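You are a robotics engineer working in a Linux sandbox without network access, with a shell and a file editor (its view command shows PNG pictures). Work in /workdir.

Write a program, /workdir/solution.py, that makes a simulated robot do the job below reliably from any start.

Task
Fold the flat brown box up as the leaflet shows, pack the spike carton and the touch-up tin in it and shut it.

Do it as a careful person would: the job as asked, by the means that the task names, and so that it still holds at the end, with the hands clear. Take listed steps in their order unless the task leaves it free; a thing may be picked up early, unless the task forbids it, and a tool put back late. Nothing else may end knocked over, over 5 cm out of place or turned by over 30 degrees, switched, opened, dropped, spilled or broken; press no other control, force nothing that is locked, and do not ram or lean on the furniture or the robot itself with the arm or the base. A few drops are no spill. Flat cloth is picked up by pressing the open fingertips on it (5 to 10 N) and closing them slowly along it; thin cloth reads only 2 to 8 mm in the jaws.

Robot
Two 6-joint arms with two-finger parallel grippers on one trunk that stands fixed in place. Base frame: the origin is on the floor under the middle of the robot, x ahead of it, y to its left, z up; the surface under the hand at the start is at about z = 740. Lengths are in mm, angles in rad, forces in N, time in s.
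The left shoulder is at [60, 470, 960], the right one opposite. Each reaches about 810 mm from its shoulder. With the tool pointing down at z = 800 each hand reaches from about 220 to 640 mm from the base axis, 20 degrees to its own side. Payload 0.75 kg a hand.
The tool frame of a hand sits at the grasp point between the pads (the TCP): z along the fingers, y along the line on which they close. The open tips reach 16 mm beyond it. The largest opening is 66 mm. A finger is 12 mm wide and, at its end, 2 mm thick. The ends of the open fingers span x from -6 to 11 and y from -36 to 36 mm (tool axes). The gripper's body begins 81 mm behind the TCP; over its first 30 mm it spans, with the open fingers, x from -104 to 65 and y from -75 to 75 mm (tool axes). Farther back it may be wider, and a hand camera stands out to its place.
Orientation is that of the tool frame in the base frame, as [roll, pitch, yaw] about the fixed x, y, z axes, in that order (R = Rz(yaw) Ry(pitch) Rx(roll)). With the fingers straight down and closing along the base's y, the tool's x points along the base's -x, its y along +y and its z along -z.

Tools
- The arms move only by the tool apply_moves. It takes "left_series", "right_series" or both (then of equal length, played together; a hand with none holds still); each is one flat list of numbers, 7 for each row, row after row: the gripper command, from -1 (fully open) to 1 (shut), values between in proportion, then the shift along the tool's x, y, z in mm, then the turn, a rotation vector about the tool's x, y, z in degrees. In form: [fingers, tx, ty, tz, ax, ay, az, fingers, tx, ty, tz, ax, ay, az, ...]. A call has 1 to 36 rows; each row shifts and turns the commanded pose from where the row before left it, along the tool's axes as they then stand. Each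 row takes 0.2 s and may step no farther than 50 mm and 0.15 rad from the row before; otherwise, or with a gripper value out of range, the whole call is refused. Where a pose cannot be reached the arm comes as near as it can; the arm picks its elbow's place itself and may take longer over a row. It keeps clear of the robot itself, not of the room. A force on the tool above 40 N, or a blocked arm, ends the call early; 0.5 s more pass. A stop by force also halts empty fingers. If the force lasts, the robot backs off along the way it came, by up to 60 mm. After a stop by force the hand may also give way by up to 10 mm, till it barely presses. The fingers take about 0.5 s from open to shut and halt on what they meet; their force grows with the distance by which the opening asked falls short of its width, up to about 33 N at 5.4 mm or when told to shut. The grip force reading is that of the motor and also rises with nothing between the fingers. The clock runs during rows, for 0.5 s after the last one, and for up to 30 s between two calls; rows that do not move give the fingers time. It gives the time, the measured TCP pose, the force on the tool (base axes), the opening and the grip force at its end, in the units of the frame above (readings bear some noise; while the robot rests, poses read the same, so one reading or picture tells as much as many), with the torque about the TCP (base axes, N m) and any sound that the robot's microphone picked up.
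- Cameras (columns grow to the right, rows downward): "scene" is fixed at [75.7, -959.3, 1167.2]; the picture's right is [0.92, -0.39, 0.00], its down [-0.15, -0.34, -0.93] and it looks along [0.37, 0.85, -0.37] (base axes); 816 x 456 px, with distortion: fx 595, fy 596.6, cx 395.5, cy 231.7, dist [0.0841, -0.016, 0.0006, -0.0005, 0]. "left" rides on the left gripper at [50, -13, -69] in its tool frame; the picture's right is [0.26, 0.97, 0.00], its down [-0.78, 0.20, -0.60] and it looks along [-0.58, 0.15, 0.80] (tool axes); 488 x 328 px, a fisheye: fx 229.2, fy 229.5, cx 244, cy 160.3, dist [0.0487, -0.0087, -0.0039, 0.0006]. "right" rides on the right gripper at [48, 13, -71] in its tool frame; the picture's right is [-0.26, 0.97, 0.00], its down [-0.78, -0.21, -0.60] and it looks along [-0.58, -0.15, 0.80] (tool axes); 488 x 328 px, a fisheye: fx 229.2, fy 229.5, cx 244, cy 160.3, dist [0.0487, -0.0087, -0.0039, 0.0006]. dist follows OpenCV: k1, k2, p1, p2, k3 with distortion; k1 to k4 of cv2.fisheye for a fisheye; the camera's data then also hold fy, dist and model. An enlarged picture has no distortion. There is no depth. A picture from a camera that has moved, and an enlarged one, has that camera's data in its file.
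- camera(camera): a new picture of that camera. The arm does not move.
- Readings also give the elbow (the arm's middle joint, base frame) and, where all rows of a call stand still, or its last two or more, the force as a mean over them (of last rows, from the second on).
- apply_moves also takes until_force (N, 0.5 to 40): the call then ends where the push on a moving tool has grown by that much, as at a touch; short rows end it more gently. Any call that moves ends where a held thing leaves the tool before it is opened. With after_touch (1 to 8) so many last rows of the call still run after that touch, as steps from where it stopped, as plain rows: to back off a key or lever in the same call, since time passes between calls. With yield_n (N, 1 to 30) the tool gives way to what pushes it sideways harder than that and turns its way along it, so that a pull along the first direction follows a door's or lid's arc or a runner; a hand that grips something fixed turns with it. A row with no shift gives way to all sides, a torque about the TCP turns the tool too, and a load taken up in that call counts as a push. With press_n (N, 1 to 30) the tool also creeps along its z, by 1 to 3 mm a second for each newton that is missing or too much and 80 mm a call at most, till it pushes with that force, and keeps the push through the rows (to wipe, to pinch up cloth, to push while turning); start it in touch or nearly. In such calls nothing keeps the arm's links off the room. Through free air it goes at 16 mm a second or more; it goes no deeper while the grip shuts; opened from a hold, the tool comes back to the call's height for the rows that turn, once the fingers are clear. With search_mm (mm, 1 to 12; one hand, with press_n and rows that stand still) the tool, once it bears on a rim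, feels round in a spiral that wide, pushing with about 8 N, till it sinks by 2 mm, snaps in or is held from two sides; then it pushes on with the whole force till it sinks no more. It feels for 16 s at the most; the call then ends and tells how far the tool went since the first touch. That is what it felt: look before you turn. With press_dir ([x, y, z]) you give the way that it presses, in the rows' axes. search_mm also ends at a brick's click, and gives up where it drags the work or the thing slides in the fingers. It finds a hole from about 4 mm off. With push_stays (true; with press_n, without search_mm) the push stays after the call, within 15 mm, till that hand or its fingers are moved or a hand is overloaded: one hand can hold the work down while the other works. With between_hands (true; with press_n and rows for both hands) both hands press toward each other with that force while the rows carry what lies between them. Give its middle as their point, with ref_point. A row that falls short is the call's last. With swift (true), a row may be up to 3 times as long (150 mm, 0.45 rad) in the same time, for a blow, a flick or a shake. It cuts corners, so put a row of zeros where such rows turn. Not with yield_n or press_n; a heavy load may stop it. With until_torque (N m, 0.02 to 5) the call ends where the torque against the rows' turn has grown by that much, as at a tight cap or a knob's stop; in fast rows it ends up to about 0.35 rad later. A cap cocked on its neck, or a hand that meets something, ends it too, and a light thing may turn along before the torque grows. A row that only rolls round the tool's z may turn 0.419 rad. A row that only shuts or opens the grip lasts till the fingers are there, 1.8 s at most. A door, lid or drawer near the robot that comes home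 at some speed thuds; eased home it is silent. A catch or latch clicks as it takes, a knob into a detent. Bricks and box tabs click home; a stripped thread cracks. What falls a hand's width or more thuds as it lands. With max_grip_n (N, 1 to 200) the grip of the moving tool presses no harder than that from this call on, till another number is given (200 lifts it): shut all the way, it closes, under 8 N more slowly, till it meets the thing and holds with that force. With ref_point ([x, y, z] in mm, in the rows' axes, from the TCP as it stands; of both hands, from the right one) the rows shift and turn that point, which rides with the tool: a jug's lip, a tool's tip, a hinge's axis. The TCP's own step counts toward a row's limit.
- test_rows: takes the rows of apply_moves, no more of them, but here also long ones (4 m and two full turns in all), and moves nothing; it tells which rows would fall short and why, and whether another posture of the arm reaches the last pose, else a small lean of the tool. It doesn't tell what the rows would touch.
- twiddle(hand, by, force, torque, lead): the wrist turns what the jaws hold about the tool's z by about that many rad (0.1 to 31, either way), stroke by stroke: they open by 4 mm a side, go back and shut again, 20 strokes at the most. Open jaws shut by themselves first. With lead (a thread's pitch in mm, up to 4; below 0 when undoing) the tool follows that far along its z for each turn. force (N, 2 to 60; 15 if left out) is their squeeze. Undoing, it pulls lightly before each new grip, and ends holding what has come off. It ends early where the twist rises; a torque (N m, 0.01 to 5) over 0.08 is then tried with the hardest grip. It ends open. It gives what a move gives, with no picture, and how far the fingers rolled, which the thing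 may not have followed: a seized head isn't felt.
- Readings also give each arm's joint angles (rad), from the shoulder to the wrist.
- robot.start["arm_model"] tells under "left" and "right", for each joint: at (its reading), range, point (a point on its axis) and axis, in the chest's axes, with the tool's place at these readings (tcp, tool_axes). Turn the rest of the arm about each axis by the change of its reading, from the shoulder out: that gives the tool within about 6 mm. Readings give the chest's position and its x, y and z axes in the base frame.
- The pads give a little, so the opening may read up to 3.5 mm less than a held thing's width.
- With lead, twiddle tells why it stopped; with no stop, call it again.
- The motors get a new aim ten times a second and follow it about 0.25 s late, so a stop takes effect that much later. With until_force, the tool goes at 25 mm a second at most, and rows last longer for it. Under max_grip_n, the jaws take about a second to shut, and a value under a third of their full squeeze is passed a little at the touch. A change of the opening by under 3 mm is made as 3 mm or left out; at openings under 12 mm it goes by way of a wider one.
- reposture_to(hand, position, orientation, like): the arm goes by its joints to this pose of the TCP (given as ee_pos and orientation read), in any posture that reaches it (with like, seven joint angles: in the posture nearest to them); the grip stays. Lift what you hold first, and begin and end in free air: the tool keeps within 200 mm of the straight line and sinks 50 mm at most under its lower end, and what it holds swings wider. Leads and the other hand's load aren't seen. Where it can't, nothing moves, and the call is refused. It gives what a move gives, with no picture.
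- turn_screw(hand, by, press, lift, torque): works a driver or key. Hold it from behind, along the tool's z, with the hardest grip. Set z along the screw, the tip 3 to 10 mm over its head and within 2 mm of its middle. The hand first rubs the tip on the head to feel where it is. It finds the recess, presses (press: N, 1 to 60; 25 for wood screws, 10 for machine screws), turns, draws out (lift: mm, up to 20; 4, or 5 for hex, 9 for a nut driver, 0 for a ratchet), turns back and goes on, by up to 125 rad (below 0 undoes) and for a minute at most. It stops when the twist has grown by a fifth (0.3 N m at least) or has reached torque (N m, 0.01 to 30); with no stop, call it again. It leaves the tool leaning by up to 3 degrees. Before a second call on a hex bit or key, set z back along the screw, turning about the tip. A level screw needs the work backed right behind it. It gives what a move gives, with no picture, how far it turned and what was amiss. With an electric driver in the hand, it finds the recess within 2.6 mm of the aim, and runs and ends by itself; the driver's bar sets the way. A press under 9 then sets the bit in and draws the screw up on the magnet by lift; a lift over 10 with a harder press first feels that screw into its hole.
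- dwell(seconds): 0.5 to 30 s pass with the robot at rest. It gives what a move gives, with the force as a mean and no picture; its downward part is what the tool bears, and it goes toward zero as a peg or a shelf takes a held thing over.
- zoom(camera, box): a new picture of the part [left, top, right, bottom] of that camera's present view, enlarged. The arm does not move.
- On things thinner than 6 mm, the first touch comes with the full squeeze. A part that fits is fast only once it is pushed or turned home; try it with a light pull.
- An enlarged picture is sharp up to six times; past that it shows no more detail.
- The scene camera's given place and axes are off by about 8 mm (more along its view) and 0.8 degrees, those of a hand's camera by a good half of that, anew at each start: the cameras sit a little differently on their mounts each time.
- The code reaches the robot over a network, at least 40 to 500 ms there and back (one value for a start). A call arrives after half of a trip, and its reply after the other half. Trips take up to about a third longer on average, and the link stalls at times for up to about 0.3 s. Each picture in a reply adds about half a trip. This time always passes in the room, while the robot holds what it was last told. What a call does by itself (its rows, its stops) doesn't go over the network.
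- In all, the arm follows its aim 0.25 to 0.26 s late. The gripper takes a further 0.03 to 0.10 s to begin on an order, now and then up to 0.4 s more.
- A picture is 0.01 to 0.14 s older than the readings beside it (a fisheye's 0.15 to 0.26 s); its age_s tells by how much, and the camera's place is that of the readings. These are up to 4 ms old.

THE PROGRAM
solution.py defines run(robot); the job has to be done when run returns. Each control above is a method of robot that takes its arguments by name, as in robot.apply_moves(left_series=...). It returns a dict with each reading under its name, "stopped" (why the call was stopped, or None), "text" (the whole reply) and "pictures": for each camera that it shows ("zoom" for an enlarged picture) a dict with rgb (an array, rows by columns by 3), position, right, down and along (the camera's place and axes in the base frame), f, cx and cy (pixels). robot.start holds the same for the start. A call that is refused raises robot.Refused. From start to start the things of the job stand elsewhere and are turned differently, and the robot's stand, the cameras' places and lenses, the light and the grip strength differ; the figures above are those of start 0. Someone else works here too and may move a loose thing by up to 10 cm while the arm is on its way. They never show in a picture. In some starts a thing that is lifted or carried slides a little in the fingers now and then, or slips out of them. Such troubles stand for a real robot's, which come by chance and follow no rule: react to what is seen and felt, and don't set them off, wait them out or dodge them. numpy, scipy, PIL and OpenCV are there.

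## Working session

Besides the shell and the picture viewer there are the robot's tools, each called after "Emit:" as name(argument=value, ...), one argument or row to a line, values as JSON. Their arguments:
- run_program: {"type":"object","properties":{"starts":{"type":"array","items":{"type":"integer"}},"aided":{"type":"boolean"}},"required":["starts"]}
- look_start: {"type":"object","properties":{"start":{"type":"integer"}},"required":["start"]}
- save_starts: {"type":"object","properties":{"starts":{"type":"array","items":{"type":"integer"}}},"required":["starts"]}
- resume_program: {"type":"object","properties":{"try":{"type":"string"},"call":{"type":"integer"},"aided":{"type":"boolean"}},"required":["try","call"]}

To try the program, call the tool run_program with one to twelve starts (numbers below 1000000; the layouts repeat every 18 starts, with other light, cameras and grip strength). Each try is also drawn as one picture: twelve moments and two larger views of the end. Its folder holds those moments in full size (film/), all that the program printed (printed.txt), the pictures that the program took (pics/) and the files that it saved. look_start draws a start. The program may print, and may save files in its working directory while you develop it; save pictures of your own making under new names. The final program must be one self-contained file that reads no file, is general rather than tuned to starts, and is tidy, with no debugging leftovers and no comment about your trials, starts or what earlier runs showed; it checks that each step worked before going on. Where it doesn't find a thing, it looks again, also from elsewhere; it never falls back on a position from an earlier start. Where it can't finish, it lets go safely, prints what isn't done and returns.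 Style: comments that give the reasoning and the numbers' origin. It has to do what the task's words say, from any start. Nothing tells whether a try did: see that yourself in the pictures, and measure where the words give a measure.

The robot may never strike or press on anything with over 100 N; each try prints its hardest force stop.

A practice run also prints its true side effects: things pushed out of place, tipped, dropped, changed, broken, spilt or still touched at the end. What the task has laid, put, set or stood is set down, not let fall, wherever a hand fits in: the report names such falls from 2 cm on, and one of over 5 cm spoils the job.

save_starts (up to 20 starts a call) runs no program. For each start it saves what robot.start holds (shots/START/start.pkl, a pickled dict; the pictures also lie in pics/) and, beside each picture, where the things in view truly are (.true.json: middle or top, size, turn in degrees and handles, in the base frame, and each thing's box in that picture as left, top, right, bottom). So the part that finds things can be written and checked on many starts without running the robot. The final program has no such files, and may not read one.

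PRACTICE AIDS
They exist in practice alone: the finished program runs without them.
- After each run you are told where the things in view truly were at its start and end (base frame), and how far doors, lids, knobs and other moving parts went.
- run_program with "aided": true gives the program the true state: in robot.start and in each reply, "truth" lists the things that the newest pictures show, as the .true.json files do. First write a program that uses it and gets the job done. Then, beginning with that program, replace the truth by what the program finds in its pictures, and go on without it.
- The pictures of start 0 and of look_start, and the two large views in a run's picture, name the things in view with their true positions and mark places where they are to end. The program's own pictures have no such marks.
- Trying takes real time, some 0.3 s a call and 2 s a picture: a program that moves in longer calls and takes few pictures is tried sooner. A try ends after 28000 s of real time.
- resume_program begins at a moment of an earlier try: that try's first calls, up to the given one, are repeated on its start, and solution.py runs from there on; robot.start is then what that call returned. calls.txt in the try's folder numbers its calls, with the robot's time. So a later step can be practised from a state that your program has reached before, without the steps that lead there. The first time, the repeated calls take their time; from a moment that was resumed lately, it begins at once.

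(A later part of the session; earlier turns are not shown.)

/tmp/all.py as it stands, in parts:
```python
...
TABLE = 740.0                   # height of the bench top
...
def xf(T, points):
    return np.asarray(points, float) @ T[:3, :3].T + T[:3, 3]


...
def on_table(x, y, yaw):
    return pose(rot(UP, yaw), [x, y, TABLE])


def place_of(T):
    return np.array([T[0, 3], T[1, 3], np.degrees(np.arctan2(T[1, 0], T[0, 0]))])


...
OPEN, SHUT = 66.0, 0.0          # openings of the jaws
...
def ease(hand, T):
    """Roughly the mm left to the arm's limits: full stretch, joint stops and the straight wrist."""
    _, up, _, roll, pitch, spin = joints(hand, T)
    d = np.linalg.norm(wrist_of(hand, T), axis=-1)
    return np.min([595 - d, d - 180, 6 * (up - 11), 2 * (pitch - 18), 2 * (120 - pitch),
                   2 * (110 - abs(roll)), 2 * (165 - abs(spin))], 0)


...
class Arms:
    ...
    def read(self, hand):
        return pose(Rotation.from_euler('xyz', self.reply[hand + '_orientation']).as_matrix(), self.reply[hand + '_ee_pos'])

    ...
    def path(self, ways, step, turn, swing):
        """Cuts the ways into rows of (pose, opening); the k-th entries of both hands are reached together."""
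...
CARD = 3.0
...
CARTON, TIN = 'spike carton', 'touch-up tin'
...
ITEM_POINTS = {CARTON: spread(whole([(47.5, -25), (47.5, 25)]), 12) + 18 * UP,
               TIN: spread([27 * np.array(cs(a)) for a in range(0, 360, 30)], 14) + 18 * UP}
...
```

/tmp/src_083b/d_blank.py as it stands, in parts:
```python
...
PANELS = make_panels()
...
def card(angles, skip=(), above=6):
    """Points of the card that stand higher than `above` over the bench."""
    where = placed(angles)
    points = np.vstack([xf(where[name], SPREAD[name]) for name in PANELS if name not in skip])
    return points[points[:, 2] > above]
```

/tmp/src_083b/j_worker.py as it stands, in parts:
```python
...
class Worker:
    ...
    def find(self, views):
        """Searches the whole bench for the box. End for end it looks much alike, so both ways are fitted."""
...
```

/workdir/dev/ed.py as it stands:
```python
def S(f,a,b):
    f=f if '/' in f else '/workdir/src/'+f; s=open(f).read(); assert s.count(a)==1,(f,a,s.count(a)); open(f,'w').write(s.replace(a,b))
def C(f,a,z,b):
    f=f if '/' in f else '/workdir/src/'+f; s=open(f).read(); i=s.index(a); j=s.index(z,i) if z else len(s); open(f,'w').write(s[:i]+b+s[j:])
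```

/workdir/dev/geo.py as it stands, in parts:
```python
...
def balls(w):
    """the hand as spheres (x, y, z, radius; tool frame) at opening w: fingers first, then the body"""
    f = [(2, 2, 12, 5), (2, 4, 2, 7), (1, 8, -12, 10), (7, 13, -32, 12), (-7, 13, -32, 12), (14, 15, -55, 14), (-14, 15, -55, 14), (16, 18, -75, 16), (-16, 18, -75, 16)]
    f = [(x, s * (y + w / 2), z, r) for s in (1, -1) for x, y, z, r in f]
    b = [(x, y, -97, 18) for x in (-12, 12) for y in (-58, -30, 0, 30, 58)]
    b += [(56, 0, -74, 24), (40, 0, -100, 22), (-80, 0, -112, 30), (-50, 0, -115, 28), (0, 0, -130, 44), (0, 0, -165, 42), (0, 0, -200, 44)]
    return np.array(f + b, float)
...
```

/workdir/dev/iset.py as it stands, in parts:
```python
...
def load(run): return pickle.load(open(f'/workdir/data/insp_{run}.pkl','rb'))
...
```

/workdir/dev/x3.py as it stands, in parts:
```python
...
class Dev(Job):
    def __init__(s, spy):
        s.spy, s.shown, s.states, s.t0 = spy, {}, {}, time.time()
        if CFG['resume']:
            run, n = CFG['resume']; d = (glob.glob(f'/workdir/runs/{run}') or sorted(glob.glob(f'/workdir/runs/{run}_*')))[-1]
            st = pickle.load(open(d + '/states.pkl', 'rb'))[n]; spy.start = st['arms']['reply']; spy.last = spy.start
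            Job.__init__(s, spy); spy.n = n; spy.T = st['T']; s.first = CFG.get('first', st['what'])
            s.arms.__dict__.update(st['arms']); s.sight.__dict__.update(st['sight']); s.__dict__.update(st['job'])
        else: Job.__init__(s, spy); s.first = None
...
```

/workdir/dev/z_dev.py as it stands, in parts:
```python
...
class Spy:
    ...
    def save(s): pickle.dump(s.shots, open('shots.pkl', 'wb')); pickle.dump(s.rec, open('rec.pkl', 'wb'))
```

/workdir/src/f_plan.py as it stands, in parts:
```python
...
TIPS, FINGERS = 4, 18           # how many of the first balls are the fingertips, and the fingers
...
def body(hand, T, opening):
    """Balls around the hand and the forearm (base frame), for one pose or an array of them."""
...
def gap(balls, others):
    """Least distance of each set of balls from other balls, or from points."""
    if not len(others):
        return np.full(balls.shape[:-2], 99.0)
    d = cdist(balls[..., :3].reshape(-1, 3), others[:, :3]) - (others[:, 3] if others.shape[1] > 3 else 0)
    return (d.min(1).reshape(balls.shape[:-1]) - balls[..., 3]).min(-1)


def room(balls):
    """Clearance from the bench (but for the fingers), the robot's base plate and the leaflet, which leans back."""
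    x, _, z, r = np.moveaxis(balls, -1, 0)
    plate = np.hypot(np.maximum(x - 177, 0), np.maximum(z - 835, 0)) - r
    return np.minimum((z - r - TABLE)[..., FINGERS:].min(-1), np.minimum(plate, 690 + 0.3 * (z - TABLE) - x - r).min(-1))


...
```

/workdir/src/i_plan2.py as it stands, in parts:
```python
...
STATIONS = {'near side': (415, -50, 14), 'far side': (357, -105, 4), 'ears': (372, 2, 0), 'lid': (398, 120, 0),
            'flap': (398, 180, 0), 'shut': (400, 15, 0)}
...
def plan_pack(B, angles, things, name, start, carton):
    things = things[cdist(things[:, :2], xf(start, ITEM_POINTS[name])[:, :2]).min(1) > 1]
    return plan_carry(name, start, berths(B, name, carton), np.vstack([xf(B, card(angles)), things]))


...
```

View /tmp/m.png

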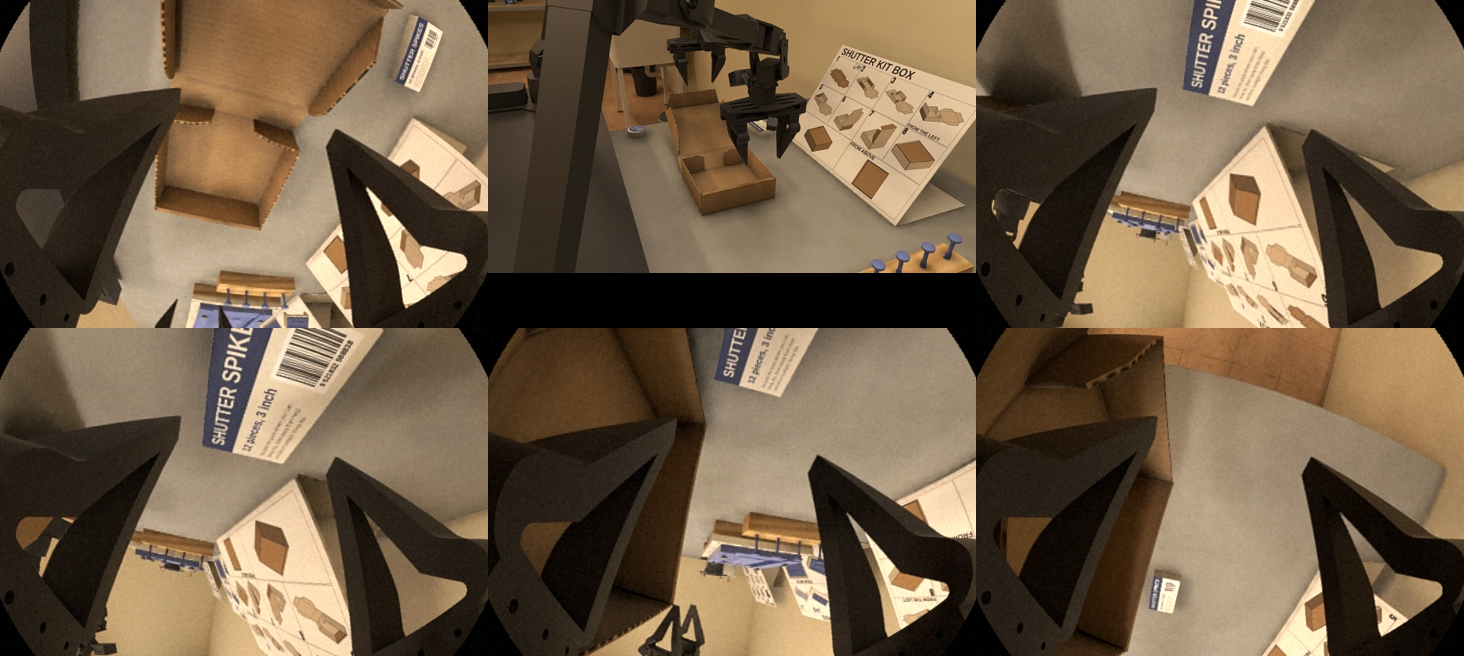

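```bash
cd /workdir; sed -n 1,15p src/f_plan.py; sed -n '/^def berths/,$p' src/i_plan2.py src/f_plan.py src/h_items.py| head -120; grep -n "def plan_pack" -A12 src/*.py; grep -n "def card" -A12 src/d_blank.py; cat dev/dry.sh; cat dev/dry2.py
```

```text
# ---------------------------------------------------------------- choosing poses
# A margin is roughly the mm left to the nearest limit of an arm or to the nearest thing in its way.

AMPLE = 35.0                    # more margin than this is no better
# The hand as balls (x, y, z, radius; tool frame), from the given spans and from pictures of the other hand.
FINGER_BALLS = np.array([(2, 2, 12, 5), (2, 4, 2, 7), (1, 8, -12, 10), (7, 13, -32, 12), (-7, 13, -32, 12),
                         (14, 15, -55, 14), (-14, 15, -55, 14), (16, 18, -75, 16), (-16, 18, -75, 16)], float)
BODY_BALLS = np.array([(x, y, -97, 18) for x in (-12, 12) for y in (-58, -30, 0, 30, 58)]
                      + [(56, 0, -74, 24), (40, 0, -100, 22), (-80, 0, -112, 30), (-50, 0, -115, 28),
                         (0, 0, -130, 44), (0, 0, -165, 42), (0, 0, -200, 44)], float)
TIPS, FINGERS = 4, 18           # how many of the first balls are the fingertips, and the fingers
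ALL_LEANS = [(0, 0)] + [(tilt, azimuth) for tilt in (12, 24, 36, 44) for azimuth in range(0, 360, 30)]


def berths(B, name, carton):
    """Where an item may go in the box; the tin takes the side that the carton has left."""
    if name == CARTON:
        return [B @ pose(rot(UP, yaw), [x, 12, CARD]) for x in (-26, 26) for yaw in (-90, 90)]
    return [B @ pose(np.eye(3), [-35 * np.sign((inv(B) @ carton)[0, 3]), 12, CARD])]


def plan_pack(B, angles, things, name, start, carton):
    things = things[cdist(things[:, :2], xf(start, ITEM_POINTS[name])[:, :2]).min(1) > 1]
    return plan_carry(name, start, berths(B, name, carton), np.vstack([xf(B, card(angles)), things]))


def slack_chart(points):
    """For each cell of the bench how far it is outside the area that these points cover; below 0 within it."""
    free = KDTree(points[:, :2]).query(BENCH_CELLS)[0] > 12
    return np.float32(5 * (distance_transform_edt(free) - distance_transform_edt(~free)) + 10)


def taken_up(B, first):
    """Points of the bench that the box and the fingers need at this station, at later ones and in between."""
    names, points = list(STATIONS)[list(STATIONS).index(first):], []
    near, far = sides(B)
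    worked = {'near side': ['side' + near], 'far side': ['side' + far], 'ears': ['inner'], 'lid': ['wing+', 'wing-'], 'flap': ['flap']}
    for name in names:
        to, outline = station(name, B), card(SHAPES[name], above=-9)
        points += [xf(gliding(B, to, share), outline[::2]) for share in np.linspace(0, 1, 5)]
        points += [xf(to, SPREAD[panel] + 22 * np.array([*PANELS[panel][2], 0])) for panel in worked.get(name, ())]
        B = to
    return np.vstack(points)


def parking_places(name, start, slack):
    """Poses at which the item lies where `slack` is largest and that a hand reaches, the best first."""
    cells, beyond = BENCH_CELLS, lambda h, p: np.maximum(np.linalg.norm(p - SHOULDER[h][:2], axis=-1) - 570, 0) ** 2 / 700
    cost = np.min([beyond(h, cells) + beyond(h, start[:2, 3]) for h in HANDS], 0) + np.linalg.norm(cells - start[:2, 3], axis=-1) / 100
    u, v = np.meshgrid(*[np.arange(-55, 56, 5)] * 2, indexing='ij')
    found = []
    for yaw in range(0, 180, 30) if name == CARTON else [0]:
        c, s = cs(yaw)
        shape = (abs(c * u + s * v) <= 48) & (abs(c * v - s * u) <= 26) if name == CARTON else np.hypot(u, v) <= 28
        score = np.minimum(cv2.erode(slack, np.uint8(shape)), 20) - cost
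        for _ in range(2 if name == CARTON else 4):
            best = np.unravel_index(score.argmax(), score.shape)
            found.append((score[best], on_table(*cells[best], yaw)))
            score[np.linalg.norm(cells - cells[best], axis=-1) < 40] = -999
    return sorted(found, key=lambda entry: -entry[0])

# ---------------------------------------------------------------- choosing poses
# A margin is roughly the mm left to the nearest limit of an arm or to the nearest thing in its way.

AMPLE = 35.0                    # more margin than this is no better
# The hand as balls (x, y, z, radius; tool frame), from the given spans and from pictures of the other hand.
FINGER_BALLS = np.array([(2, 2, 12, 5), (2, 4, 2, 7), (1, 8, -12, 10), (7, 13, -32, 12), (-7, 13, -32, 12),
                         (14, 15, -55, 14), (-14, 15, -55, 14), (16, 18, -75, 16), (-16, 18, -75, 16)], float)
BODY_BALLS = np.array([(x, y, -97, 18) for x in (-12, 12) for y in (-58, -30, 0, 30, 58)]
                      + [(56, 0, -74, 24), (40, 0, -100, 22), (-80, 0, -112, 30), (-50, 0, -115, 28),
                         (0, 0, -130, 44), (0, 0, -165, 42), (0, 0, -200, 44)], float)
TIPS, FINGERS = 4, 18           # how many of the first balls are the fingertips, and the fingers
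ALL_LEANS = [(0, 0)] + [(tilt, azimuth) for tilt in (12, 24, 36, 44) for azimuth in range(0, 360, 30)]


def body(hand, T, opening):
    """Balls around the hand and the forearm (base frame), for one pose or an array of them."""
    finger = FINGER_BALLS + [0, opening / 2, 0, 0]
    balls = np.vstack([np.stack([finger, finger * [1, -1, 1, 1]], 1).reshape(-1, 4), BODY_BALLS])
    centres = balls[:, :3] @ np.swapaxes(T[..., :3, :3], -1, -2) + T[..., None, :3, 3]
    azimuth, up, bend = np.radians(joints(hand, T)[:3])
    forearm = centres[..., -1:, :] - np.array([[50], [100], [150], [200]]) * bearing(azimuth, up - bend)[..., None, :]
    centres = np.concatenate([centres, forearm], -2)
    return np.concatenate([centres, np.broadcast_to(np.r_[balls[:, 3], [36] * 4][:, None], (*centres.shape[:-1], 1))], -1)


def gap(balls, others):
    """Least distance of each set of balls from other balls, or from points."""
    if not len(others):
        return np.full(balls.shape[:-2], 99.0)
    d = cdist(balls[..., :3].reshape(-1, 3), others[:, :3]) - (others[:, 3] if others.shape[1] > 3 else 0)
    return (d.min(1).reshape(balls.shape[:-1]) - balls[..., 3]).min(-1)


def room(balls):
    """Clearance from the bench (but for the fingers), the robot's base plate and the leaflet, which leans back."""
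    x, _, z, r = np.moveaxis(balls, -1, 0)
    plate = np.hypot(np.maximum(x - 177, 0), np.maximum(z - 835, 0)) - r
    return np.minimum((z - r - TABLE)[..., FINGERS:].min(-1), np.minimum(plate, 690 + 0.3 * (z - TABLE) - x - r).min(-1))


def margin(hand, keys, points=(), skip=0):
    """The margin over some (pose, opening) in the base frame, and the balls that they take up."""
    poses = np.array([T for T, _ in keys])
    least = min(ease(hand, poses).min(), AMPLE)
    if least < -15 or np.abs(np.diff(joints(hand, poses)[5])).max(initial=0) > 150:
        return -99.0, None
    balls = np.array([body(hand, T, opening) for T, opening in keys])
    return min(least, room(balls).min(), gap(balls[:, skip:], np.asarray(points)).min()), balls.reshape(-1, 4)


def poker(hand, tips, points, others=None, floor=-15.0, leans=ALL_LEANS, skip=0):
    """The best fixed orientation for a shut hand whose tip has to visit these places (base frame).

    For each place there are the points of card and the other hand's balls to keep clear of."""
    tips = np.array(tips, float)
    rolls = np.arange(-150, 181, 30)
    plain = np.array([frame(lean(cs(azimuth), tilt), cross(UP, tips[0] - SHOULDER[hand])) for tilt, azimuth in leans])
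    R = (plain[:, None] @ np.array([rot(UP, roll) for roll in rolls])).reshape(-1, 3, 3)
    cost = (np.array(leans)[:, :1] / 12 + abs(rolls) / 90).ravel()
    T = np.tile(np.eye(4), (len(R), len(tips), 1, 1))
    T[..., :3, :3], T[..., :3, 3] = R[:, None], tips - TIP * R[:, None, :, 2]
    bound = np.minimum(ease(hand, T).min(1), AMPLE) - cost
    best, order = (floor, None), np.argsort(-bound)
    for some in np.split(order, range(24, len(order), 24)):
        if bound[some[0]] <= best[0]:
            break
        balls = body(hand, T[some], SHUT)
        score = np.minimum(bound[some], room(balls).min(1) - cost[some])
        for k in range(len(tips)):
            if others is not None and score.max() > best[0]:
                score = np.minimum(score, gap(balls[:, k], others[k]) - 10 - cost[some])
            if score.max() > best[0]:
                score = np.minimum(score, gap(balls[:, k, skip:], points[k]) + 12 - cost[some])
src/i_plan2.py:124:def plan_pack(B, angles, things, name, start, carton):
src/i_plan2.py-125-    things = things[cdist(things[:, :2], xf(start, ITEM_POINTS[name])[:, :2]).min(1) > 1]
src/i_plan2.py-126-    return plan_carry(name, start, berths(B, name, carton), np.vstack([xf(B, card(angles)), things]))
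src/i_plan2.py-127-
src/i_plan2.py-128-
src/i_plan2.py-129-def slack_chart(points):
src/i_plan2.py-130-    """For each cell of the bench how far it is outside the area that these points cover; below 0 within it."""
src/i_plan2.py-131-    free = KDTree(points[:, :2]).query(BENCH_CELLS)[0] > 12
src/i_plan2.py-132-    return np.float32(5 * (distance_transform_edt(free) - distance_transform_edt(~free)) + 10)
src/i_plan2.py-133-
src/i_plan2.py-134-
src/i_plan2.py-135-def taken_up(B, first):
src/i_plan2.py-136-    """Points of the bench that the box and the fingers need at this station, at later ones and in between."""
96:def card(angles, skip=(), above=6):
97-    """Points of the card that stand higher than `above` over the bench."""
98-    where = placed(angles)
99-    points = np.vstack([xf(where[name], SPREAD[name]) for name in PANELS if name not in skip])
100-    return points[points[:, 2] > above]
#!/bin/bash
cd /workdir; python3 dev/dry2.py $1 > /tmp/d1.txt 2>&1 & python3 dev/dry2.py $2 > /tmp/d2.txt 2>&1; wait; cat /tmp/d1.txt /tmp/d2.txt | sed -E 's/back ear/be/g; s/front ear/fe/g; s/ side//g; s/spike //; s/touch-up //; s/front bent/prise/; s/ \| /|/g' | tr '\n' ' ' | sed -E 's/ +calls ([0-9]+) rows [0-9]+ cpu ([0-9]+) / n\1 cpu\2\n/g'
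"""Dry run of the whole job with a perfect robot: planner margins and python errors. dry2.py START [v]"""
import sys, glob, pickle, time, json, traceback
for f_ in sorted(glob.glob('/workdir/src/[a-z]_*.py')): pass
exec(compile(''.join(open(f).read() for f in sorted(glob.glob('/workdir/src/[a-z]_*.py'))), '/tmp/all.py', 'exec'))
open('/tmp/all.py','w').write(''.join(open(f).read() for f in sorted(glob.glob('/workdir/src/[a-z]_*.py'))))
def I(v): return '(' + ','.join('%d' % round(float(k)) for k in v) + ')'
locate_item = lambda *a: None
Sight.view = lambda s, name: None
class Fake:
    class Refused(Exception): pass
    def __init__(s, st): s.start = st; s.r = dict(st); s.n = 0; s.rows = 0
    def apply_moves(s, **k):
        s.n += 1; s.rows += len(k.get('left_series') or k['right_series']) // 7
        r = dict(s.r, text='', stopped=None)
        for h in HANDS:
            T = s.J.arms.goal[h]
            if k.get('press_n') == 3 and s.J.held and h + '_series' in k: T = rise(T, TABLE + 4 - tip_of(T)[2])
            r[h + '_ee_pos'] = T[:3, 3]; r[h + '_orientation'] = Rotation.from_matrix(T[:3, :3]).as_euler('xyz')
            r[h + '_gripper_width'] = s.J.held if s.J.held and s.J.arms.opening[h] == 0 else s.J.arms.opening[h]
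        s.r = r; return r
class Dry(Job):
    held = 0; out = []; worst = 99
    def glance(s, hand): pass
    def begin(s): pass
    def clicked(s): return True
    def measure(s, *a): s.angles.update(s.expected); s.expected = {}
    def steps(s):
        for step in Job.steps(s): s.what = step[0]; yield step
    def see_item(s, name, hand, within): s.held = ITEM_WIDTH[name] - 1; return 0
    def note(s, what, *w):
        if what == 'plan' and V and w[1]: s.out.append(str([k if isinstance(k, str) else (I(k.origin), k.side) if isinstance(k, Across) else I(tip_of(k)) + I(100 * k[:3, 2]) if isinstance(k, np.ndarray) and k.shape == (4, 4) else '' for k in w[1]]))
        if what == 'step':
            if s.worst < 3: s.out.append('EASE%.0f' % s.worst)
            s.worst = 99; s.out.append('\n  ' + s.what + ':' if V else '| ' + s.what + ':')
        elif what == 'travel' and w[0] < 5: s.out.append('TRAVEL%.0f' % w[0])
        elif what == 'plan': s.out.append('%.0f' % w[0])
        elif what == 'slide': s.out.append('slide%d' % (len(w) - 1))
        elif what == 'park': s.out.append('park %s %.0f' % (w[0][-3:], w[1]))
        elif what == 'carry': s.out.append('carry%s%s' % (w[1][0], I(w[2])))
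        elif what == 'trouble': s.out.append('TROUBLE %s' % w[0]); raise SystemExit(' '.join(s.out))
    def fold(s, name, *a, **k):
        Job.fold(s, name, *a, **k); s.angles[name] = 62 if name == 'flap' else 93 if 'side' in name else 100
        if 'side' in name: s.angles.update({e + name[-1]: -45 for e in ('front ear', 'back ear')})
    def ear(s, name): Job.ear(s, name); s.angles[name] = 80
    def prise(s): Job.prise(s); s.angles.update(front=22)
    def front(s): Job.front(s); s.angles.update(front=90, top=80, inner=100)
    def lock(s): Job.lock(s); s.angles.update(top=95, inner=85)
    def carry(s, *a): Job.carry(s, *a); s.held = 0
    def tip_tray(s): Job.tip_tray(s); s.angles.update(top=80, inner=100)
V = len(sys.argv) > 2; BM = pickle.load(open('/workdir/dev/benches.pkl', 'rb'))
for i in map(int, sys.argv[1].split(',')):
    st = pickle.load(open(f'/workdir/shots/{i}/start.pkl', 'rb')); T = {}
    for f in glob.glob(f'/workdir/shots/{i}/pics/*.true.json'): T.update({t['name']: t for t in json.load(open(f))['things']})
    R = Fake(st); J = R.J = Dry(R); J.out = []; t = time.time()
    send = J.arms.send
    def spy(commands, pressing, options, send=send, J=J):
        for row in commands:
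            for h, (P, _) in row.items(): J.worst = min(J.worst, ease(h, P))
        send(commands, pressing, options)
    J.arms.send = spy
    b = T['flat brown box']; J.sight.suppose(on_table(*b['centre'][:2], b['yaw']))
    J.items = {n: on_table(*T[n]['centre'][:2], T[n]['yaw']) for n in (CARTON, TIN)}
    x, y = np.meshgrid(BENCH_X, BENCH_Y, indexing='ij'); end = {13: 180, 17: 190, 8: 190}.get(i, 330)
    end = max(end, max(P[1, 3] for P in J.items.values()) + 45)
    free = (x > 215) & (x < 660) & (y < end) & ((y > -390) | (x < 480)) & (y > -520)
    J.bench = np.float32(5 * distance_transform_edt(np.pad(free, 1))[1:-1, 1:-1])
    if i % 18 in BM: J.bench, J.fixtures = BM[i % 18]
    try: J.work()
    except SystemExit: pass
    except Exception: print(traceback.format_exc()[-400:])
    print(i, ' '.join(J.out), '\n   calls', R.n, 'rows', R.rows, 'cpu %.0f' % (time.time() - t), flush=True)
```

```bash
cd /workdir; cat > /tmp/pc.py <<'P'
import glob,time
exec(''.join(open(f).read() for f in sorted(glob.glob('/workdir/src/[a-z]_*.py'))))
np.set_printoptions(precision=0,suppress=True,linewidth=200)
A=dict.fromkeys(PANELS,90.); A.update({'floor':0,'back':33,'lid':0,'flap':63,'wing+':99,'wing-':99,'back ear+':85,'back ear-':85})
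def show(B,name,start,carton=None,tin=None,A=A):
    things=np.vstack([xf(start,ITEM_POINTS[name])]+([xf(tin,ITEM_POINTS[TIN])] if tin is not None else []))
    t=time.time(); m,how=plan_pack(B,A,things,name,start,carton if carton is not None else start)
    if not how: print('none'); return
    hand,grip,way=how; pts=xf(B,card(A)); tools=way@grip; balls=body(hand,tools,OPEN)
    print('m %.0f'%m,hand,'tilt %.0f'%np.degrees(np.arccos(-grip[2,2])),'to',np.array(place_of(way[-1])),'cpu %.1f'%(time.time()-t))
    print(' ease',ease(hand,tools)); print(' gap ',gap(balls,pts)); print(' z   ',way[:,2,3]-TABLE)
    d=cdist(balls[...,:3].reshape(-1,3),pts).min(1).reshape(balls.shape[:-1])-balls[...,3]; print(' ball',d.argmin(1))
    print(' xy',way[:,0,3],way[:,1,3])
if __name__=='__main__':
  for b in (405,-20,0),(410,-10,-1),(400,-25,2):
    show(on_table(*b),CARTON,on_table(624,221,93),tin=on_table(264,330,0))
  print(STATIONS)
P
python3 /tmp/pc.py; grep -n "^SPREAD\|^def spread" -B1 -A8 src/d_blank.py
```

```text
m 7 left tilt 32 to [379.  -8.  90.] cpu 0.1
 ease [19. 20. 19. 17. 16. 17. 23. 34. 48. 57. 48. 39. 27.]
 gap  [64. 65. 48. 37. 26. 32. 26. 19.  4. 17. 40. 29. -0.]
 z    [ 0. 18. 18. 18. 18. 70. 70. 70. 70. 70. 70. 70.  3.]
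 ball [18 18 23 23 23 15  1  1 28  0  0  1 28]
 xy [624. 624. 614. 602. 588. 570. 547. 521. 490. 455. 418. 379. 379.] [221. 221. 183. 146. 113.  83.  58.  37.  21.   9.  -0.  -8.  -8.]
m 7 left tilt 32 to [384.   2.  89.] cpu 0.1
 ease [19. 20. 19. 18. 17. 19. 25. 36. 51. 58. 49. 41. 29.]
 gap  [52. 53. 38. 29. 19. 28. 22. 14.  3. 18. 41. 29. -0.]
 z    [ 0. 18. 18. 18. 18. 70. 70. 70. 70. 70. 70. 70.  3.]
 ball [18 18 23 23 23 11  1 28 28  0  0  1 28]
 xy [624. 624. 614. 602. 587. 570. 548. 522. 492. 458. 422. 384. 384.] [221. 221. 184. 149. 117.  88.  64.  44.  29.  18.   9.   2.   2.]
m 7 left tilt 32 to [374. -14.  92.] cpu 0.1
 ease [19. 20. 19. 17. 17. 18. 24. 34. 49. 54. 45. 36. 23.]
 gap  [78. 78. 62. 49. 37. 40. 30. 18.  7. 17. 39. 29. -0.]
 z    [ 0. 18. 18. 18. 18. 70. 70. 70. 70. 70. 70. 70.  3.]
 ball [18 18 23 23 23 15  1  1 28  0  0  1 28]
 xy [624. 624. 613. 602. 587. 569. 546. 518. 487. 451. 413. 374. 374.] [221. 221. 182. 145. 110.  79.  53.  32.  16.   4.  -6. -14. -14.]
{'near side': (415, -50, 14), 'far side': (357, -105, 4), 'ears': (372, 2, 0), 'lid': (398, 120, 0), 'flap': (398, 180, 0), 'shut': (400, 15, 0)}
66-
67:def spread(outline, step):
68-    """Points all over a panel, in the middle of the card."""
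69-    corners = np.array(outline, np.float32)
70-    (x0, y0), (x1, y1) = corners.min(0), corners.max(0)
71-    inner = [(x, y) for x in np.arange(x0 + step, x1 - step / 2, step) for y in np.arange(y0 + step, y1 - step / 2, step)
72-             if cv2.pointPolygonTest(corners, (x, y), False) > 0]
73-    flat = np.vstack([corners, rim(outline, step)[0][:, :2], np.reshape(inner, (-1, 2))])
74-    return np.c_[flat, np.full(len(flat), CARD / 2)]
75-
76-
77:SPREAD = {name: spread(panel[3], 12) for name, panel in PANELS.items()}
78-RIM, RIM_WAY = np.concatenate([rim(panel[3], 6) for panel in PANELS.values()], 1)
79-RIM_PANEL = np.concatenate([[k] * len(rim(panel[3], 6)[0]) for k, panel in enumerate(PANELS.values())])
80-RINGS = [np.pad(np.vstack([np.linspace(a, b, int(np.hypot(*np.subtract(a, b)) / 15) + 2)[:-1]
81-                           for a, b in zip(panel[3], panel[3][1:] + panel[3][:1])]), ((0, 0), (0, 1)))
82-         for panel in PANELS.values()]
83-
84-
85-def posed(B, angles):
```

```bash
cd /workdir; python3 - <<'P'
import re
for d in ('runs/100_start1022',):
    L=[l.split() for l in open(d+'/calls.txt') if l[0].isdigit()]
    s=''
    for l in L[375:540]:
        s+= ('c' if l[3]=='camera' else ' %s@%.0f'%(l[0],float(l[1])))
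    print(s)
P
sed -n '/^def plan_fold/,/^def plan_ear/p' src/f_plan.py; sed -n '/^def pair/,/^def /p' src/f_plan.py | head -30; sed -n '/^def station/,/^def plan_slide/p' src/*.py | head -70
```

```text
 376@682 377@684 378@689ccc 382@704c 384@705 385@707 386@710 387@713 388@715 389@717 390@720 391@724 392@726cc 395@730cc 398@732ccc 402@747ccc 406@766c 408@767 409@769 410@771 411@774 412@779 413@782cc 416@786cc 419@788ccc 423@797ccc 427@810c 429@811 430@813 431@815 432@818 433@823 434@826cc 437@830cc 440@832ccc 444@842ccc 448@851c 450@852 451@854 452@857 453@858 454@860 455@862 456@866 457@869 458@872cc 461@876cc 464@878ccc 468@892ccc 472@909c 474@911 475@912 476@914 477@917 478@918 479@920 480@926ccc 484@939c 486@941 487@943 488@946 489@949 490@952 491@954 492@959 493@961 494@962 495@964 496@966 497@968 498@970 499@974 500@977 501@979 502@981 503@982 504@984 505@985 506@987 507@989 508@991 509@992 510@996 511@999cc 514@1003cc 517@1005ccc 521@1018ccc 525@1036c 527@1038 528@1040 529@1041 530@1042 531@1044 532@1045 533@1051ccc 537@1068c 539@1071 540@1073
def plan_fold(B, angles, things, name, bench):
    options = []
    for along in (-20, 0, 20) if name.startswith('wing') else (-36, 0, 36):
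        for side in (-24, -12, 0, 12, 24):
            for flip in (1, -1):
                at = Across(name, along, side, flip)
                r = at.depth
                keys = [at(r + 10, 0), at(0.6 * r, 0.8 * r), at(-10, 0.8 * r, 22, 45), at(-0.6 * r, 0.4 * r, 30, 25)]
                options.append((abs(side) / 5, keys, at))
    # Farther than 100 mm from the crease, the holder lets the card between them bow up.
    spots = lambda at: [(0, at.behind(80)), (1, at.behind(100)), (3, at.behind(95, 15)), (3, at.behind(95, -15))]
    points = np.vstack([card({**angles, name: angle}) for angle in (90, 135)])
    m, how = pair(B, options, spots, points, things, 15 * at.out)
    # The fingertip starts from the bench beyond the panel's edge.
    return min(m, on_bench(bench, xf(B, Across(name, 0, 0, 1).behind(-65)))), how


def plan_ear(B, angles, things, name):
def pair(B, options, spots, points, things, force=None):
    """Picks the working hand, its option, and the pose in which the other hand holds the card down.

    options: (cost, key poses with openings, the option), in the box frame B like the holder's spots, the
    points of standing card and the force. Returns the margin and (hand, option, holder's pose)."""
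    ranked, points = [], np.vstack([xf(B, points), things])
    for cost, keys, option in options:
        keys = [(B @ T, opening) for T, opening in keys]
        for hand in HANDS:
            m, balls = margin(hand, keys, things)
            if m > -15 and force is not None:
                # The robot calls an arm blocked once it trails its command by about 75 mm.
                m = min(m, 72 - give(hand, keys[0][0], B[:3, :3] @ force))
            ranked.append((m - cost, hand, balls, option))
    best = -15.0, None
    for m, hand, balls, option in sorted(ranked, key=lambda entry: -entry[0])[:8]:
        for cost, spot in spots(option):
            if m > best[0]:
                k, R = poker(OTHER[hand], [xf(B, spot)], [points], [balls], best[0] + cost)
                if R is not None:
                    best = min(m, k - cost), (hand, option, inv(B) @ pose(R, xf(B, spot) - TIP * R[:, 2]))
    return best


class Across:
    """Poses of an open hand whose outer finger works across a panel's crease.

    along: place along the crease; side: the hand's sideways lean; flip: which way round it is."""

    def __init__(self, name, along, side, flip):
def station(name, B):
    x, y, yaw = STATIONS[name]
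    if B[1, 1] < 0:
        return on_table(x, y, 180 + yaw)
    return on_table(x, y, yaw) if 'side' in name else on_table(x, -y, -yaw)


def gliding(A, B, share):
    """The box on its way from A to B, turning about the middle of the blank."""
    return between(A @ MIDDLE, B @ MIDDLE, share) @ inv(MIDDLE)


def keeping_off(fixtures, B, angles, to):
    """The place `to`, or one up to 120 mm left of it if the card would brush the rack on its way there.

    The fixtures' points lie about 8 mm inside their true outline, and a slide strays by about 6 mm."""
    clear = lambda P: cdist(xf(P, card(angles, above=-9))[:, :2], fixtures[:, :2]).min(initial=14)
    ends = [moved(to, [0, shift, 0]) for shift in range(0, 121, 10)]
    return next((end for end in ends if all(clear(gliding(B, end, k / 10)) >= clear(B) for k in range(2, 11))), to)


def plan_slide(B, angles, things, to, bench):
```

```bash
cd /workdir; python3 - <<'P'
from PIL import Image
import glob
f=sorted(glob.glob('runs/100_start1022/film/*.png')); print(f[7:11])
g=sorted(glob.glob('runs/100_start1025/film/*.png'))
p=sorted(glob.glob('runs/100_start1025/pics/*_left.png'))
ims=[Image.open(n).convert('RGB') for n in (f[8],f[9],g[-1],p[-2])]
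W=Image.new('RGB',(600*2,340*2))
for k,im in enumerate(ims):
    im.thumbnail((600,340)); W.paste(im,(600*(k%2),340*(k//2)))
W.save('/tmp/m.png')
P
```

```text
['runs/100_start1022/film/07_892s.png', 'runs/100_start1022/film/08_1019s.png', 'runs/100_start1022/film/09_1159s.png', 'runs/100_start1022/film/10_1253s.png']
```

View /tmp/m.png

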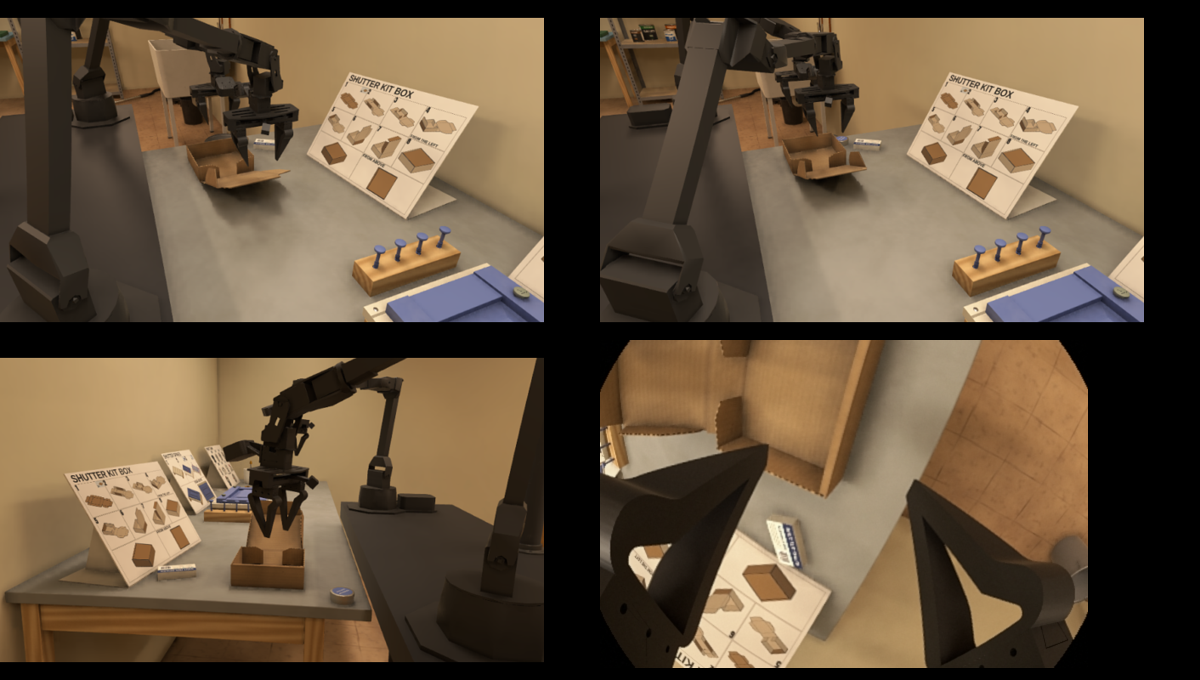

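```bash
cd /workdir
grep -l "out of reach" runs/0[89]*/log.txt | head; cat > /tmp/oor.py <<'P'
import pickle,glob,collections
seen=0
for d in sorted(glob.glob('runs/07[2-9]_*')+glob.glob('runs/0[89]*')):
    try: rec=pickle.load(open(d+'/rec.pkl','rb'))
    except Exception: continue
    for e in rec:
        t=e['r'].get('text','')
        if 'out of reach' in t or 'fell short' in t or 'falls short' in t:
            i=t.find('out of reach'); print(d,e['n'],repr(t[max(0,i-150):i+250])); seen+=1
            break
    if seen>4: break
P
python3 /tmp/oor.py
cat > /tmp/pk.py <<'P'
import glob,time,pickle,sys
exec(''.join(open(f).read() for f in sorted(glob.glob('/workdir/src/[a-z]_*.py'))))
np.set_printoptions(precision=0,suppress=True,linewidth=200)
import os
if not os.path.exists('/tmp/packs.pkl'):
    out=[]
    for d in sorted(glob.glob('runs/08[3-9]_*')+glob.glob('runs/09[0-8]_*')):
        try: st=pickle.load(open(d+'/states.pkl','rb'))
        except Exception: continue
        done=set()
        for n in sorted(st):
            w=st[n]['what']; j=st[n]['job']
            if w in (CARTON,TIN) and w not in done and len(j['items'])==2:
                done.add(w); out.append((d[5:],n,w,st[n]['arms']['frame'],j['angles'],j['items'],j['fixtures'],j['bench']))
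    pickle.dump(out,open('/tmp/packs.pkl','wb'))
P_=pickle.load(open('/tmp/packs.pkl','rb'))
def things(items,fx): return np.vstack([fx]+[xf(T,ITEM_POINTS[k]) for k,T in items.items()])
if __name__=='__main__':
  rows=[]
  for d,n,w,B,A,items,fx,bench in P_:
    t=time.time(); m,how=plan_pack(B,A,things(items,fx),w,items[w],items[CARTON]); t=time.time()-t
    if not how: rows.append((-99,d,w[-3:],np.array(place_of(items[w])))); continue
    hand,grip,way=how; balls=body(hand,way@grip,OPEN); pts=xf(B,card(A))
    rows.append((round(gap(balls[:,FINGERS:],pts).min()),d.replace('start',''),w[-3:],'m%.0f'%m,hand[0],'t%.0f'%np.degrees(np.arccos(-grip[2,2])),'fin%.0f/%.0f'%(gap(balls[1:-1,:FINGERS],pts).min(),gap(balls[-1,:FINGERS],pts)),np.array(place_of(items[w])),'z%.0f'%(way[:,2,3].max()-TABLE),'%.1fs'%t))
  rows.sort(key=lambda r:r[0]); print(len(rows))
  for r in rows[:int(sys.argv[1])]: print(*r)
  print('margins',sorted(int(r[3][1:]) for r in rows if r[0]>-99)[:30], 'cpu',max(float(r[-1][:-1]) for r in rows if r[0]>-99))
P
python3 /tmp/pk.py 16
```

```text
runs/080_start15/log.txt
runs/080_start7/log.txt
85
-2 085_33 tin m-2 r t32 fin22/-6 [ 214. -415.    0.] z172 0.7s
-2 087_62 tin m3 r t32 fin20/8 [ 212. -341.    0.] z70 0.7s
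-1 089_80 tin m4 r t32 fin20/8 [ 225. -469.    0.] z70 0.7s
2 083_11 tin m7 l t32 fin18/6 [667. 249.   0.] z110 0.6s
3 083_6 ton m10 l t22 fin9/4 [588. 198. 120.] z75 0.1s
4 087_62 ton m1 l t33 fin21/9 [597. 111.  88.] z69 0.0s
4 087_64 ton m10 l t22 fin14/3 [576. 219.  88.] z110 0.2s
4 089_83 tin m9 l t32 fin18/9 [663. 246.   0.] z110 0.2s
4 089_85 tin m10 l t32 fin8/22 [594.  74.   0.] z69 0.2s
4 090_91 ton m10 l t22 fin19/3 [635. 200. 180.] z69 0.1s
5 083_11 ton m11 l t22 fin18/4 [580. 211.  90.] z91 0.2s
5 087_55 ton m10 l t22 fin18/3 [635. 200. 178.] z69 0.1s
5 087_67 tin m8 l t32 fin17/11 [599.  56.   0.] z69 0.2s
5 089_80 ton m2 l t33 fin20/8 [601. 129.  88.] z69 0.0s
5 089_82 ton m10 l t22 fin8/3 [576. 221.  92.] z112 0.2s
5 089_83 ton m10 l t22 fin18/3 [579. 215.  88.] z99 0.2s
margins [-2, 0, 0, 1, 2, 2, 3, 4, 5, 5, 5, 6, 6, 7, 7, 7, 7, 8, 8, 8, 8, 8, 9, 9, 10, 10, 10, 10, 10, 10] cpu 1.4
```

```bash
cd /workdir; cp -r src /tmp/src_v2; python3 - <<'P'
exec(open('/workdir/dev/ed.py').read())
S('i_plan2.py',"""    ways, efforts, share = [], [], np.r_[0, np.linspace(0, 1, 11), 1]
    for target, bow in product(targets, (0, -0.2, 0.2, -0.4, 0.4)):""","""    ways, efforts, share = [], [], np.r_[0, np.linspace(0, 1, 11), 1]
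    for target, bow, higher in product(targets, (0, -0.2, 0.2, -0.4, 0.4), (0, 30)):""")
S('i_plan2.py',"""        height = np.where(under, points[:, 2], TABLE + CARD).max(1) + 15
""","""        height = np.where(under, points[:, 2] + higher, TABLE + CARD).max(1) + 15
""")
S('i_plan2.py',"""                balls = body(hand, tools[i, j], OPEN)
                m = min(bound[i, j], min(room(balls).min(), gap(balls, points).min() + 15) - cost[i, j])
""","""                balls = body(hand, tools[i, j], OPEN)
                # At both ends the hand comes straight down and may graze things. On the way it would sweep them along.
                passing = np.concatenate([balls[1:-1], (balls[1:-2] + balls[2:-1]) / 2])[:, FINGERS:]
                clear = min(room(balls).min(), gap(balls, points).min() + 15, gap(passing, points).min() - 10)
                m = min(bound[i, j], clear - cost[i, j])
""")
P
cat > /tmp/pk2.py <<'P'
import sys,glob,time,pickle
exec(''.join(open(f).read() for f in sorted(glob.glob(sys.argv[1]+'/[a-z]_*.py'))))
np.set_printoptions(precision=0,suppress=True,linewidth=200)
P_=pickle.load(open('/tmp/packs.pkl','rb'))
A0=dict.fromkeys(PANELS,90.); A0.update({'floor':0,'back':33,'lid':0,'flap':63,'wing+':99,'wing-':99,'back ear+':85,'back ear-':85})
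P_.append(('1030',0,CARTON,on_table(405,-20,0),A0,{CARTON:on_table(624,221,93),TIN:on_table(264,330,0)},np.zeros((0,3)),None))
def things(items,fx): return np.vstack([fx]+[xf(T,ITEM_POINTS[k]) for k,T in items.items()])
rows=[]
for d,n,w,B,A,items,fx,bench in P_:
    t=time.time(); m,how=plan_pack(B,A,things(items,fx),w,items[w],items[CARTON]); t=time.time()-t
    if not how: print('NONE',d,w); continue
    hand,grip,way=how; b=body(hand,way@grip,OPEN); pts=xf(B,card(A))
    dense=np.concatenate([b[1:-2]*(1-k)+b[2:-1]*k for k in (0,.25,.5,.75,1)])
    rows.append((round(gap(dense[:,FINGERS:],pts).min()),d.replace('start',''),w[-3:],'m%.0f'%m,hand[0],'t%.0f'%np.degrees(np.arccos(-grip[2,2])),'fin%.0f end%.0f'%(gap(dense[:,:FINGERS],pts).min(),gap(b[-1,FINGERS:],pts)),np.array(place_of(items[w])),'z%.0f'%(way[:,2,3].max()-TABLE),'%.1fs'%t))
rows.sort(key=lambda r:r[0])
for r in rows[:8]+[r for r in rows[8:] if r[1]=='1030' or int(r[3][1:])<0]: print(*r)
print('margins',sorted(int(r[3][1:]) for r in rows)[:24], 'cpu',max(float(r[-1][:-1]) for r in rows),'meanz',np.mean([int(r[-2][1:]) for r in rows]))
P
python3 /tmp/pk2.py /tmp/src_v2 > /tmp/o1 & python3 /tmp/pk2.py src > /tmp/o2; wait; cat /tmp/o1 /tmp/o2
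```

```text
-1 085_31 tin m17 r t22 fin18 end17 [ 626. -435.    0.] z69 0.2s
0 083_6 tin m15 l t22 fin24 end19 [634. 273.   0.] z170 0.2s
4 083_6 ton m10 l t22 fin9 end22 [588. 198. 120.] z75 0.1s
4 087_60 tin m13 l t22 fin21 end17 [635. 276.   0.] z173 0.3s
4 087_62 ton m1 l t33 fin20 end9 [597. 111.  88.] z69 0.0s
4 089_80 ton m2 l t33 fin20 end11 [601. 129.  88.] z69 0.0s
4 089_85 tin m10 l t32 fin8 end6 [594.  74.   0.] z69 0.2s
4 090_91 ton m10 l t22 fin18 end5 [635. 200. 180.] z69 0.1s
4 1030 ton m7 l t32 fin17 end-0 [624. 221.  93.] z70 0.1s
11 085_33 tin m-2 r t32 fin22 end-2 [ 214. -415.    0.] z172 0.6s
margins [-2, 0, 0, 1, 2, 2, 3, 4, 5, 5, 5, 6, 6, 7, 7, 7, 7, 7, 8, 8, 8, 8, 8, 9] cpu 1.4 meanz 87.25581395348837
17 083_16 tin m0 l t12 fin7 end24 [578. 199.   0.] z138 1.3s
21 087_64 tin m-1 l t22 fin18 end18 [655. 255.   0.] z176 1.1s
24 090_91 ton m4 l t22 fin52 end5 [635. 200. 180.] z174 0.2s
24 098_109 ton m5 l t22 fin52 end5 [633. 199. 180.] z188 0.2s
25 087_55 ton m5 l t22 fin23 end5 [635. 200. 178.] z171 0.2s
25 089_89 tin m7 l t12 fin13 end15 [223. 106.   0.] z70 2.0s
26 1030 ton m6 l t32 fin32 end-0 [624. 221.  93.] z100 0.2s
27 087_65 ton m9 l t12 fin21 end15 [578. 213.  90.] z139 0.5s
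29 087_62 ton m-1 l t33 fin50 end9 [597. 111.  88.] z99 0.1s
30 085_33 tin m-2 r t32 fin20 end-2 [ 214. -415.    0.] z172 1.3s
79 087_62 tin m-7 r t22 fin20 end17 [ 212. -341.    0.] z70 1.0s
margins [-7, -2, -1, -1, 0, 0, 0, 0, 2, 3, 4, 4, 5, 5, 5, 5, 5, 6, 6, 6, 6, 6, 6, 7] cpu 2.4 meanz 99.75581395348837
```

```bash
cd /workdir; sed -i 's/gap(passing, points).min() - 10)/2 * (gap(passing, points).min() - 8))/' src/i_plan2.py; python3 /tmp/pk2.py src; sed -n '/^def plan_slide/,/^def plan_carry/p' src/i_plan2.py | head -48; grep -n "^ITEM_\|^BENCH_\|^def on_bench" -A2 src/h_items.py src/e_vision.py | cut -c1-190; sed -n '/^def poker/,/^def pair/p' src/f_plan.py | tail -8
```

```text
11 085_33 tin m-2 r t32 fin22 end-2 [ 214. -415.    0.] z172 1.3s
14 087_64 tin m9 l t22 fin41 end14 [655. 255.   0.] z206 0.9s
15 089_82 tin m9 l t22 fin46 end12 [654. 255.   0.] z201 2.1s
17 083_16 tin m10 l t12 fin20 end8 [578. 199.   0.] z138 1.2s
17 087_60 ton m8 l t12 fin19 end31 [588. 198. 120.] z154 0.5s
17 088_65 tin m8 l t22 fin45 end12 [657. 255.   0.] z195 1.1s
18 083_11 ton m11 l t22 fin18 end5 [580. 211.  90.] z91 0.4s
19 087_58 ton m8 l t22 fin19 end4 [620. 228.  93.] z126 0.3s
19 1030 ton m6 l t32 fin19 end-0 [624. 221.  93.] z129 0.2s
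79 087_62 tin m-7 r t22 fin20 end17 [ 212. -341.    0.] z70 1.1s
margins [-7, -2, 0, 0, 0, 2, 2, 3, 4, 5, 5, 5, 6, 6, 6, 6, 6, 7, 7, 7, 7, 7, 7, 8] cpu 2.4 meanz 97.22093023255815
def plan_slide(B, angles, things, to, bench):
    """For each hand a spot on the flat-lying card to press on and its orientation (base frame), and where
    the box will be. Two hands steer it; where only one reaches or has room, that drags it 100 mm of the way."""
    tipped = angles['floor'] > 10
    ys = [230] if tipped else [-30, 20, 110, 140, 170, 230, 270] + [-170, -110] * (angles['front'] < 5)
    # A fingertip that slips would catch in the slits beside the walls, so only floor and lid are used off their middle.
    spots = np.array([(x, y, CARD) for x in (0, -55, 55) for y in ys if x == 0 or abs(y) < 100 or y > 150])
    shift = (to @ MIDDLE - B @ MIDDLE)[:3, 3]
    best = -15.0, None
    for end, count in (to, 2), (moved(B, shift * min(1, 100 / np.linalg.norm(shift))), 1):
        places = [gliding(B, end, share) for share in (0, 0.5, 1)]
        points = [np.vstack([xf(P, card(angles)), things]) for P in places]
        tips = np.array([xf(P, spots) for P in places])
        # Best are spots on the middle line, near the shoulder and 150 mm or more from the point that the box
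        # turns about, or the other fingertip has to overcome the friction of both. All need the bench under them.
        radius = np.linalg.norm(tips[2] - tips[0], axis=1) / np.radians(abs(place_of(inv(B) @ end)[2]) + 1e-3)
        cost = {h: np.maximum(np.linalg.norm(tips - SHOULDER[h], axis=-1).max(0) - 580, 0) / 8 + abs(spots[:, 0]) / 20
                + np.maximum(150 - radius, 0) / 12 + 99 * (on_bench(bench, tips).min(0) < 12) for h in HANDS}
        if count == 2:
            span = (spots[:, None, 1] - spots[None, :, 1]) * np.sign(B[1, 1])
            both = np.add.outer(*cost.values()) + abs(span - 290) / 60 + 99 * (span < 190)
            choices = [(both[i, j], {'left': i, 'right': j}) for i, j in np.ndindex(both.shape)]
        else:
            choices = [(cost[h][i], {h: i}) for h in HANDS for i in range(len(spots))]
        for price, choice in sorted(choices, key=lambda entry: entry[0])[:30]:
            m, balls, found = 20.0, None, {}
            for hand, i in choice.items():
                k, R = poker(hand, tips[:, i], points, balls, best[0] + price) if m - price > best[0] else (m, None)
                if R is None:
                    break
                m, found[hand] = min(m, k), (spots[i], R)
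                balls = [body(hand, pose(R, tip - TIP * R[:, 2]), SHUT) for tip in tips[:, i]]
            else:
                best = max(best, (m - price, (found, end)), key=lambda entry: entry[0])
        if best[1]:
            break
    return best


def plan_carry(name, start, targets, points):
src/h_items.py:12:ITEM_WIDTH, ITEM_HEIGHT = {CARTON: 50.0, TIN: 54.0}, 20.5
src/h_items.py:13:ITEM_POINTS = {CARTON: spread(whole([(47.5, -25), (47.5, 25)]), 12) + 18 * UP,
src/h_items.py-14-               TIN: spread([27 * np.array(cs(a)) for a in range(0, 360, 30)], 14) + 18 * UP}
src/h_items.py:15:BENCH_X, BENCH_Y = np.arange(180, 760, 5.0), np.arange(-560, 480, 5.0)
src/h_items.py:16:BENCH_CELLS = np.stack(np.meshgrid(BENCH_X, BENCH_Y, indexing='ij'), -1)
src/h_items.py-17-
src/h_items.py-18-
src/h_items.py:19:def on_bench(chart, points):
src/h_items.py-20-    """What a chart of the bench says at these points."""
src/h_items.py-21-    return pick(chart, (points[..., [1, 0]] - [BENCH_Y[0], BENCH_X[0]]) / 5)
            if score.max() > best[0]:
                score = np.minimum(score, gap(balls[:, k, skip:], points[k]) + 12 - cost[some])
        if score.max() > best[0]:
            best = score.max(), R[some[score.argmax()]]
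    return best


def pair(B, options, spots, points, things, force=None):
```

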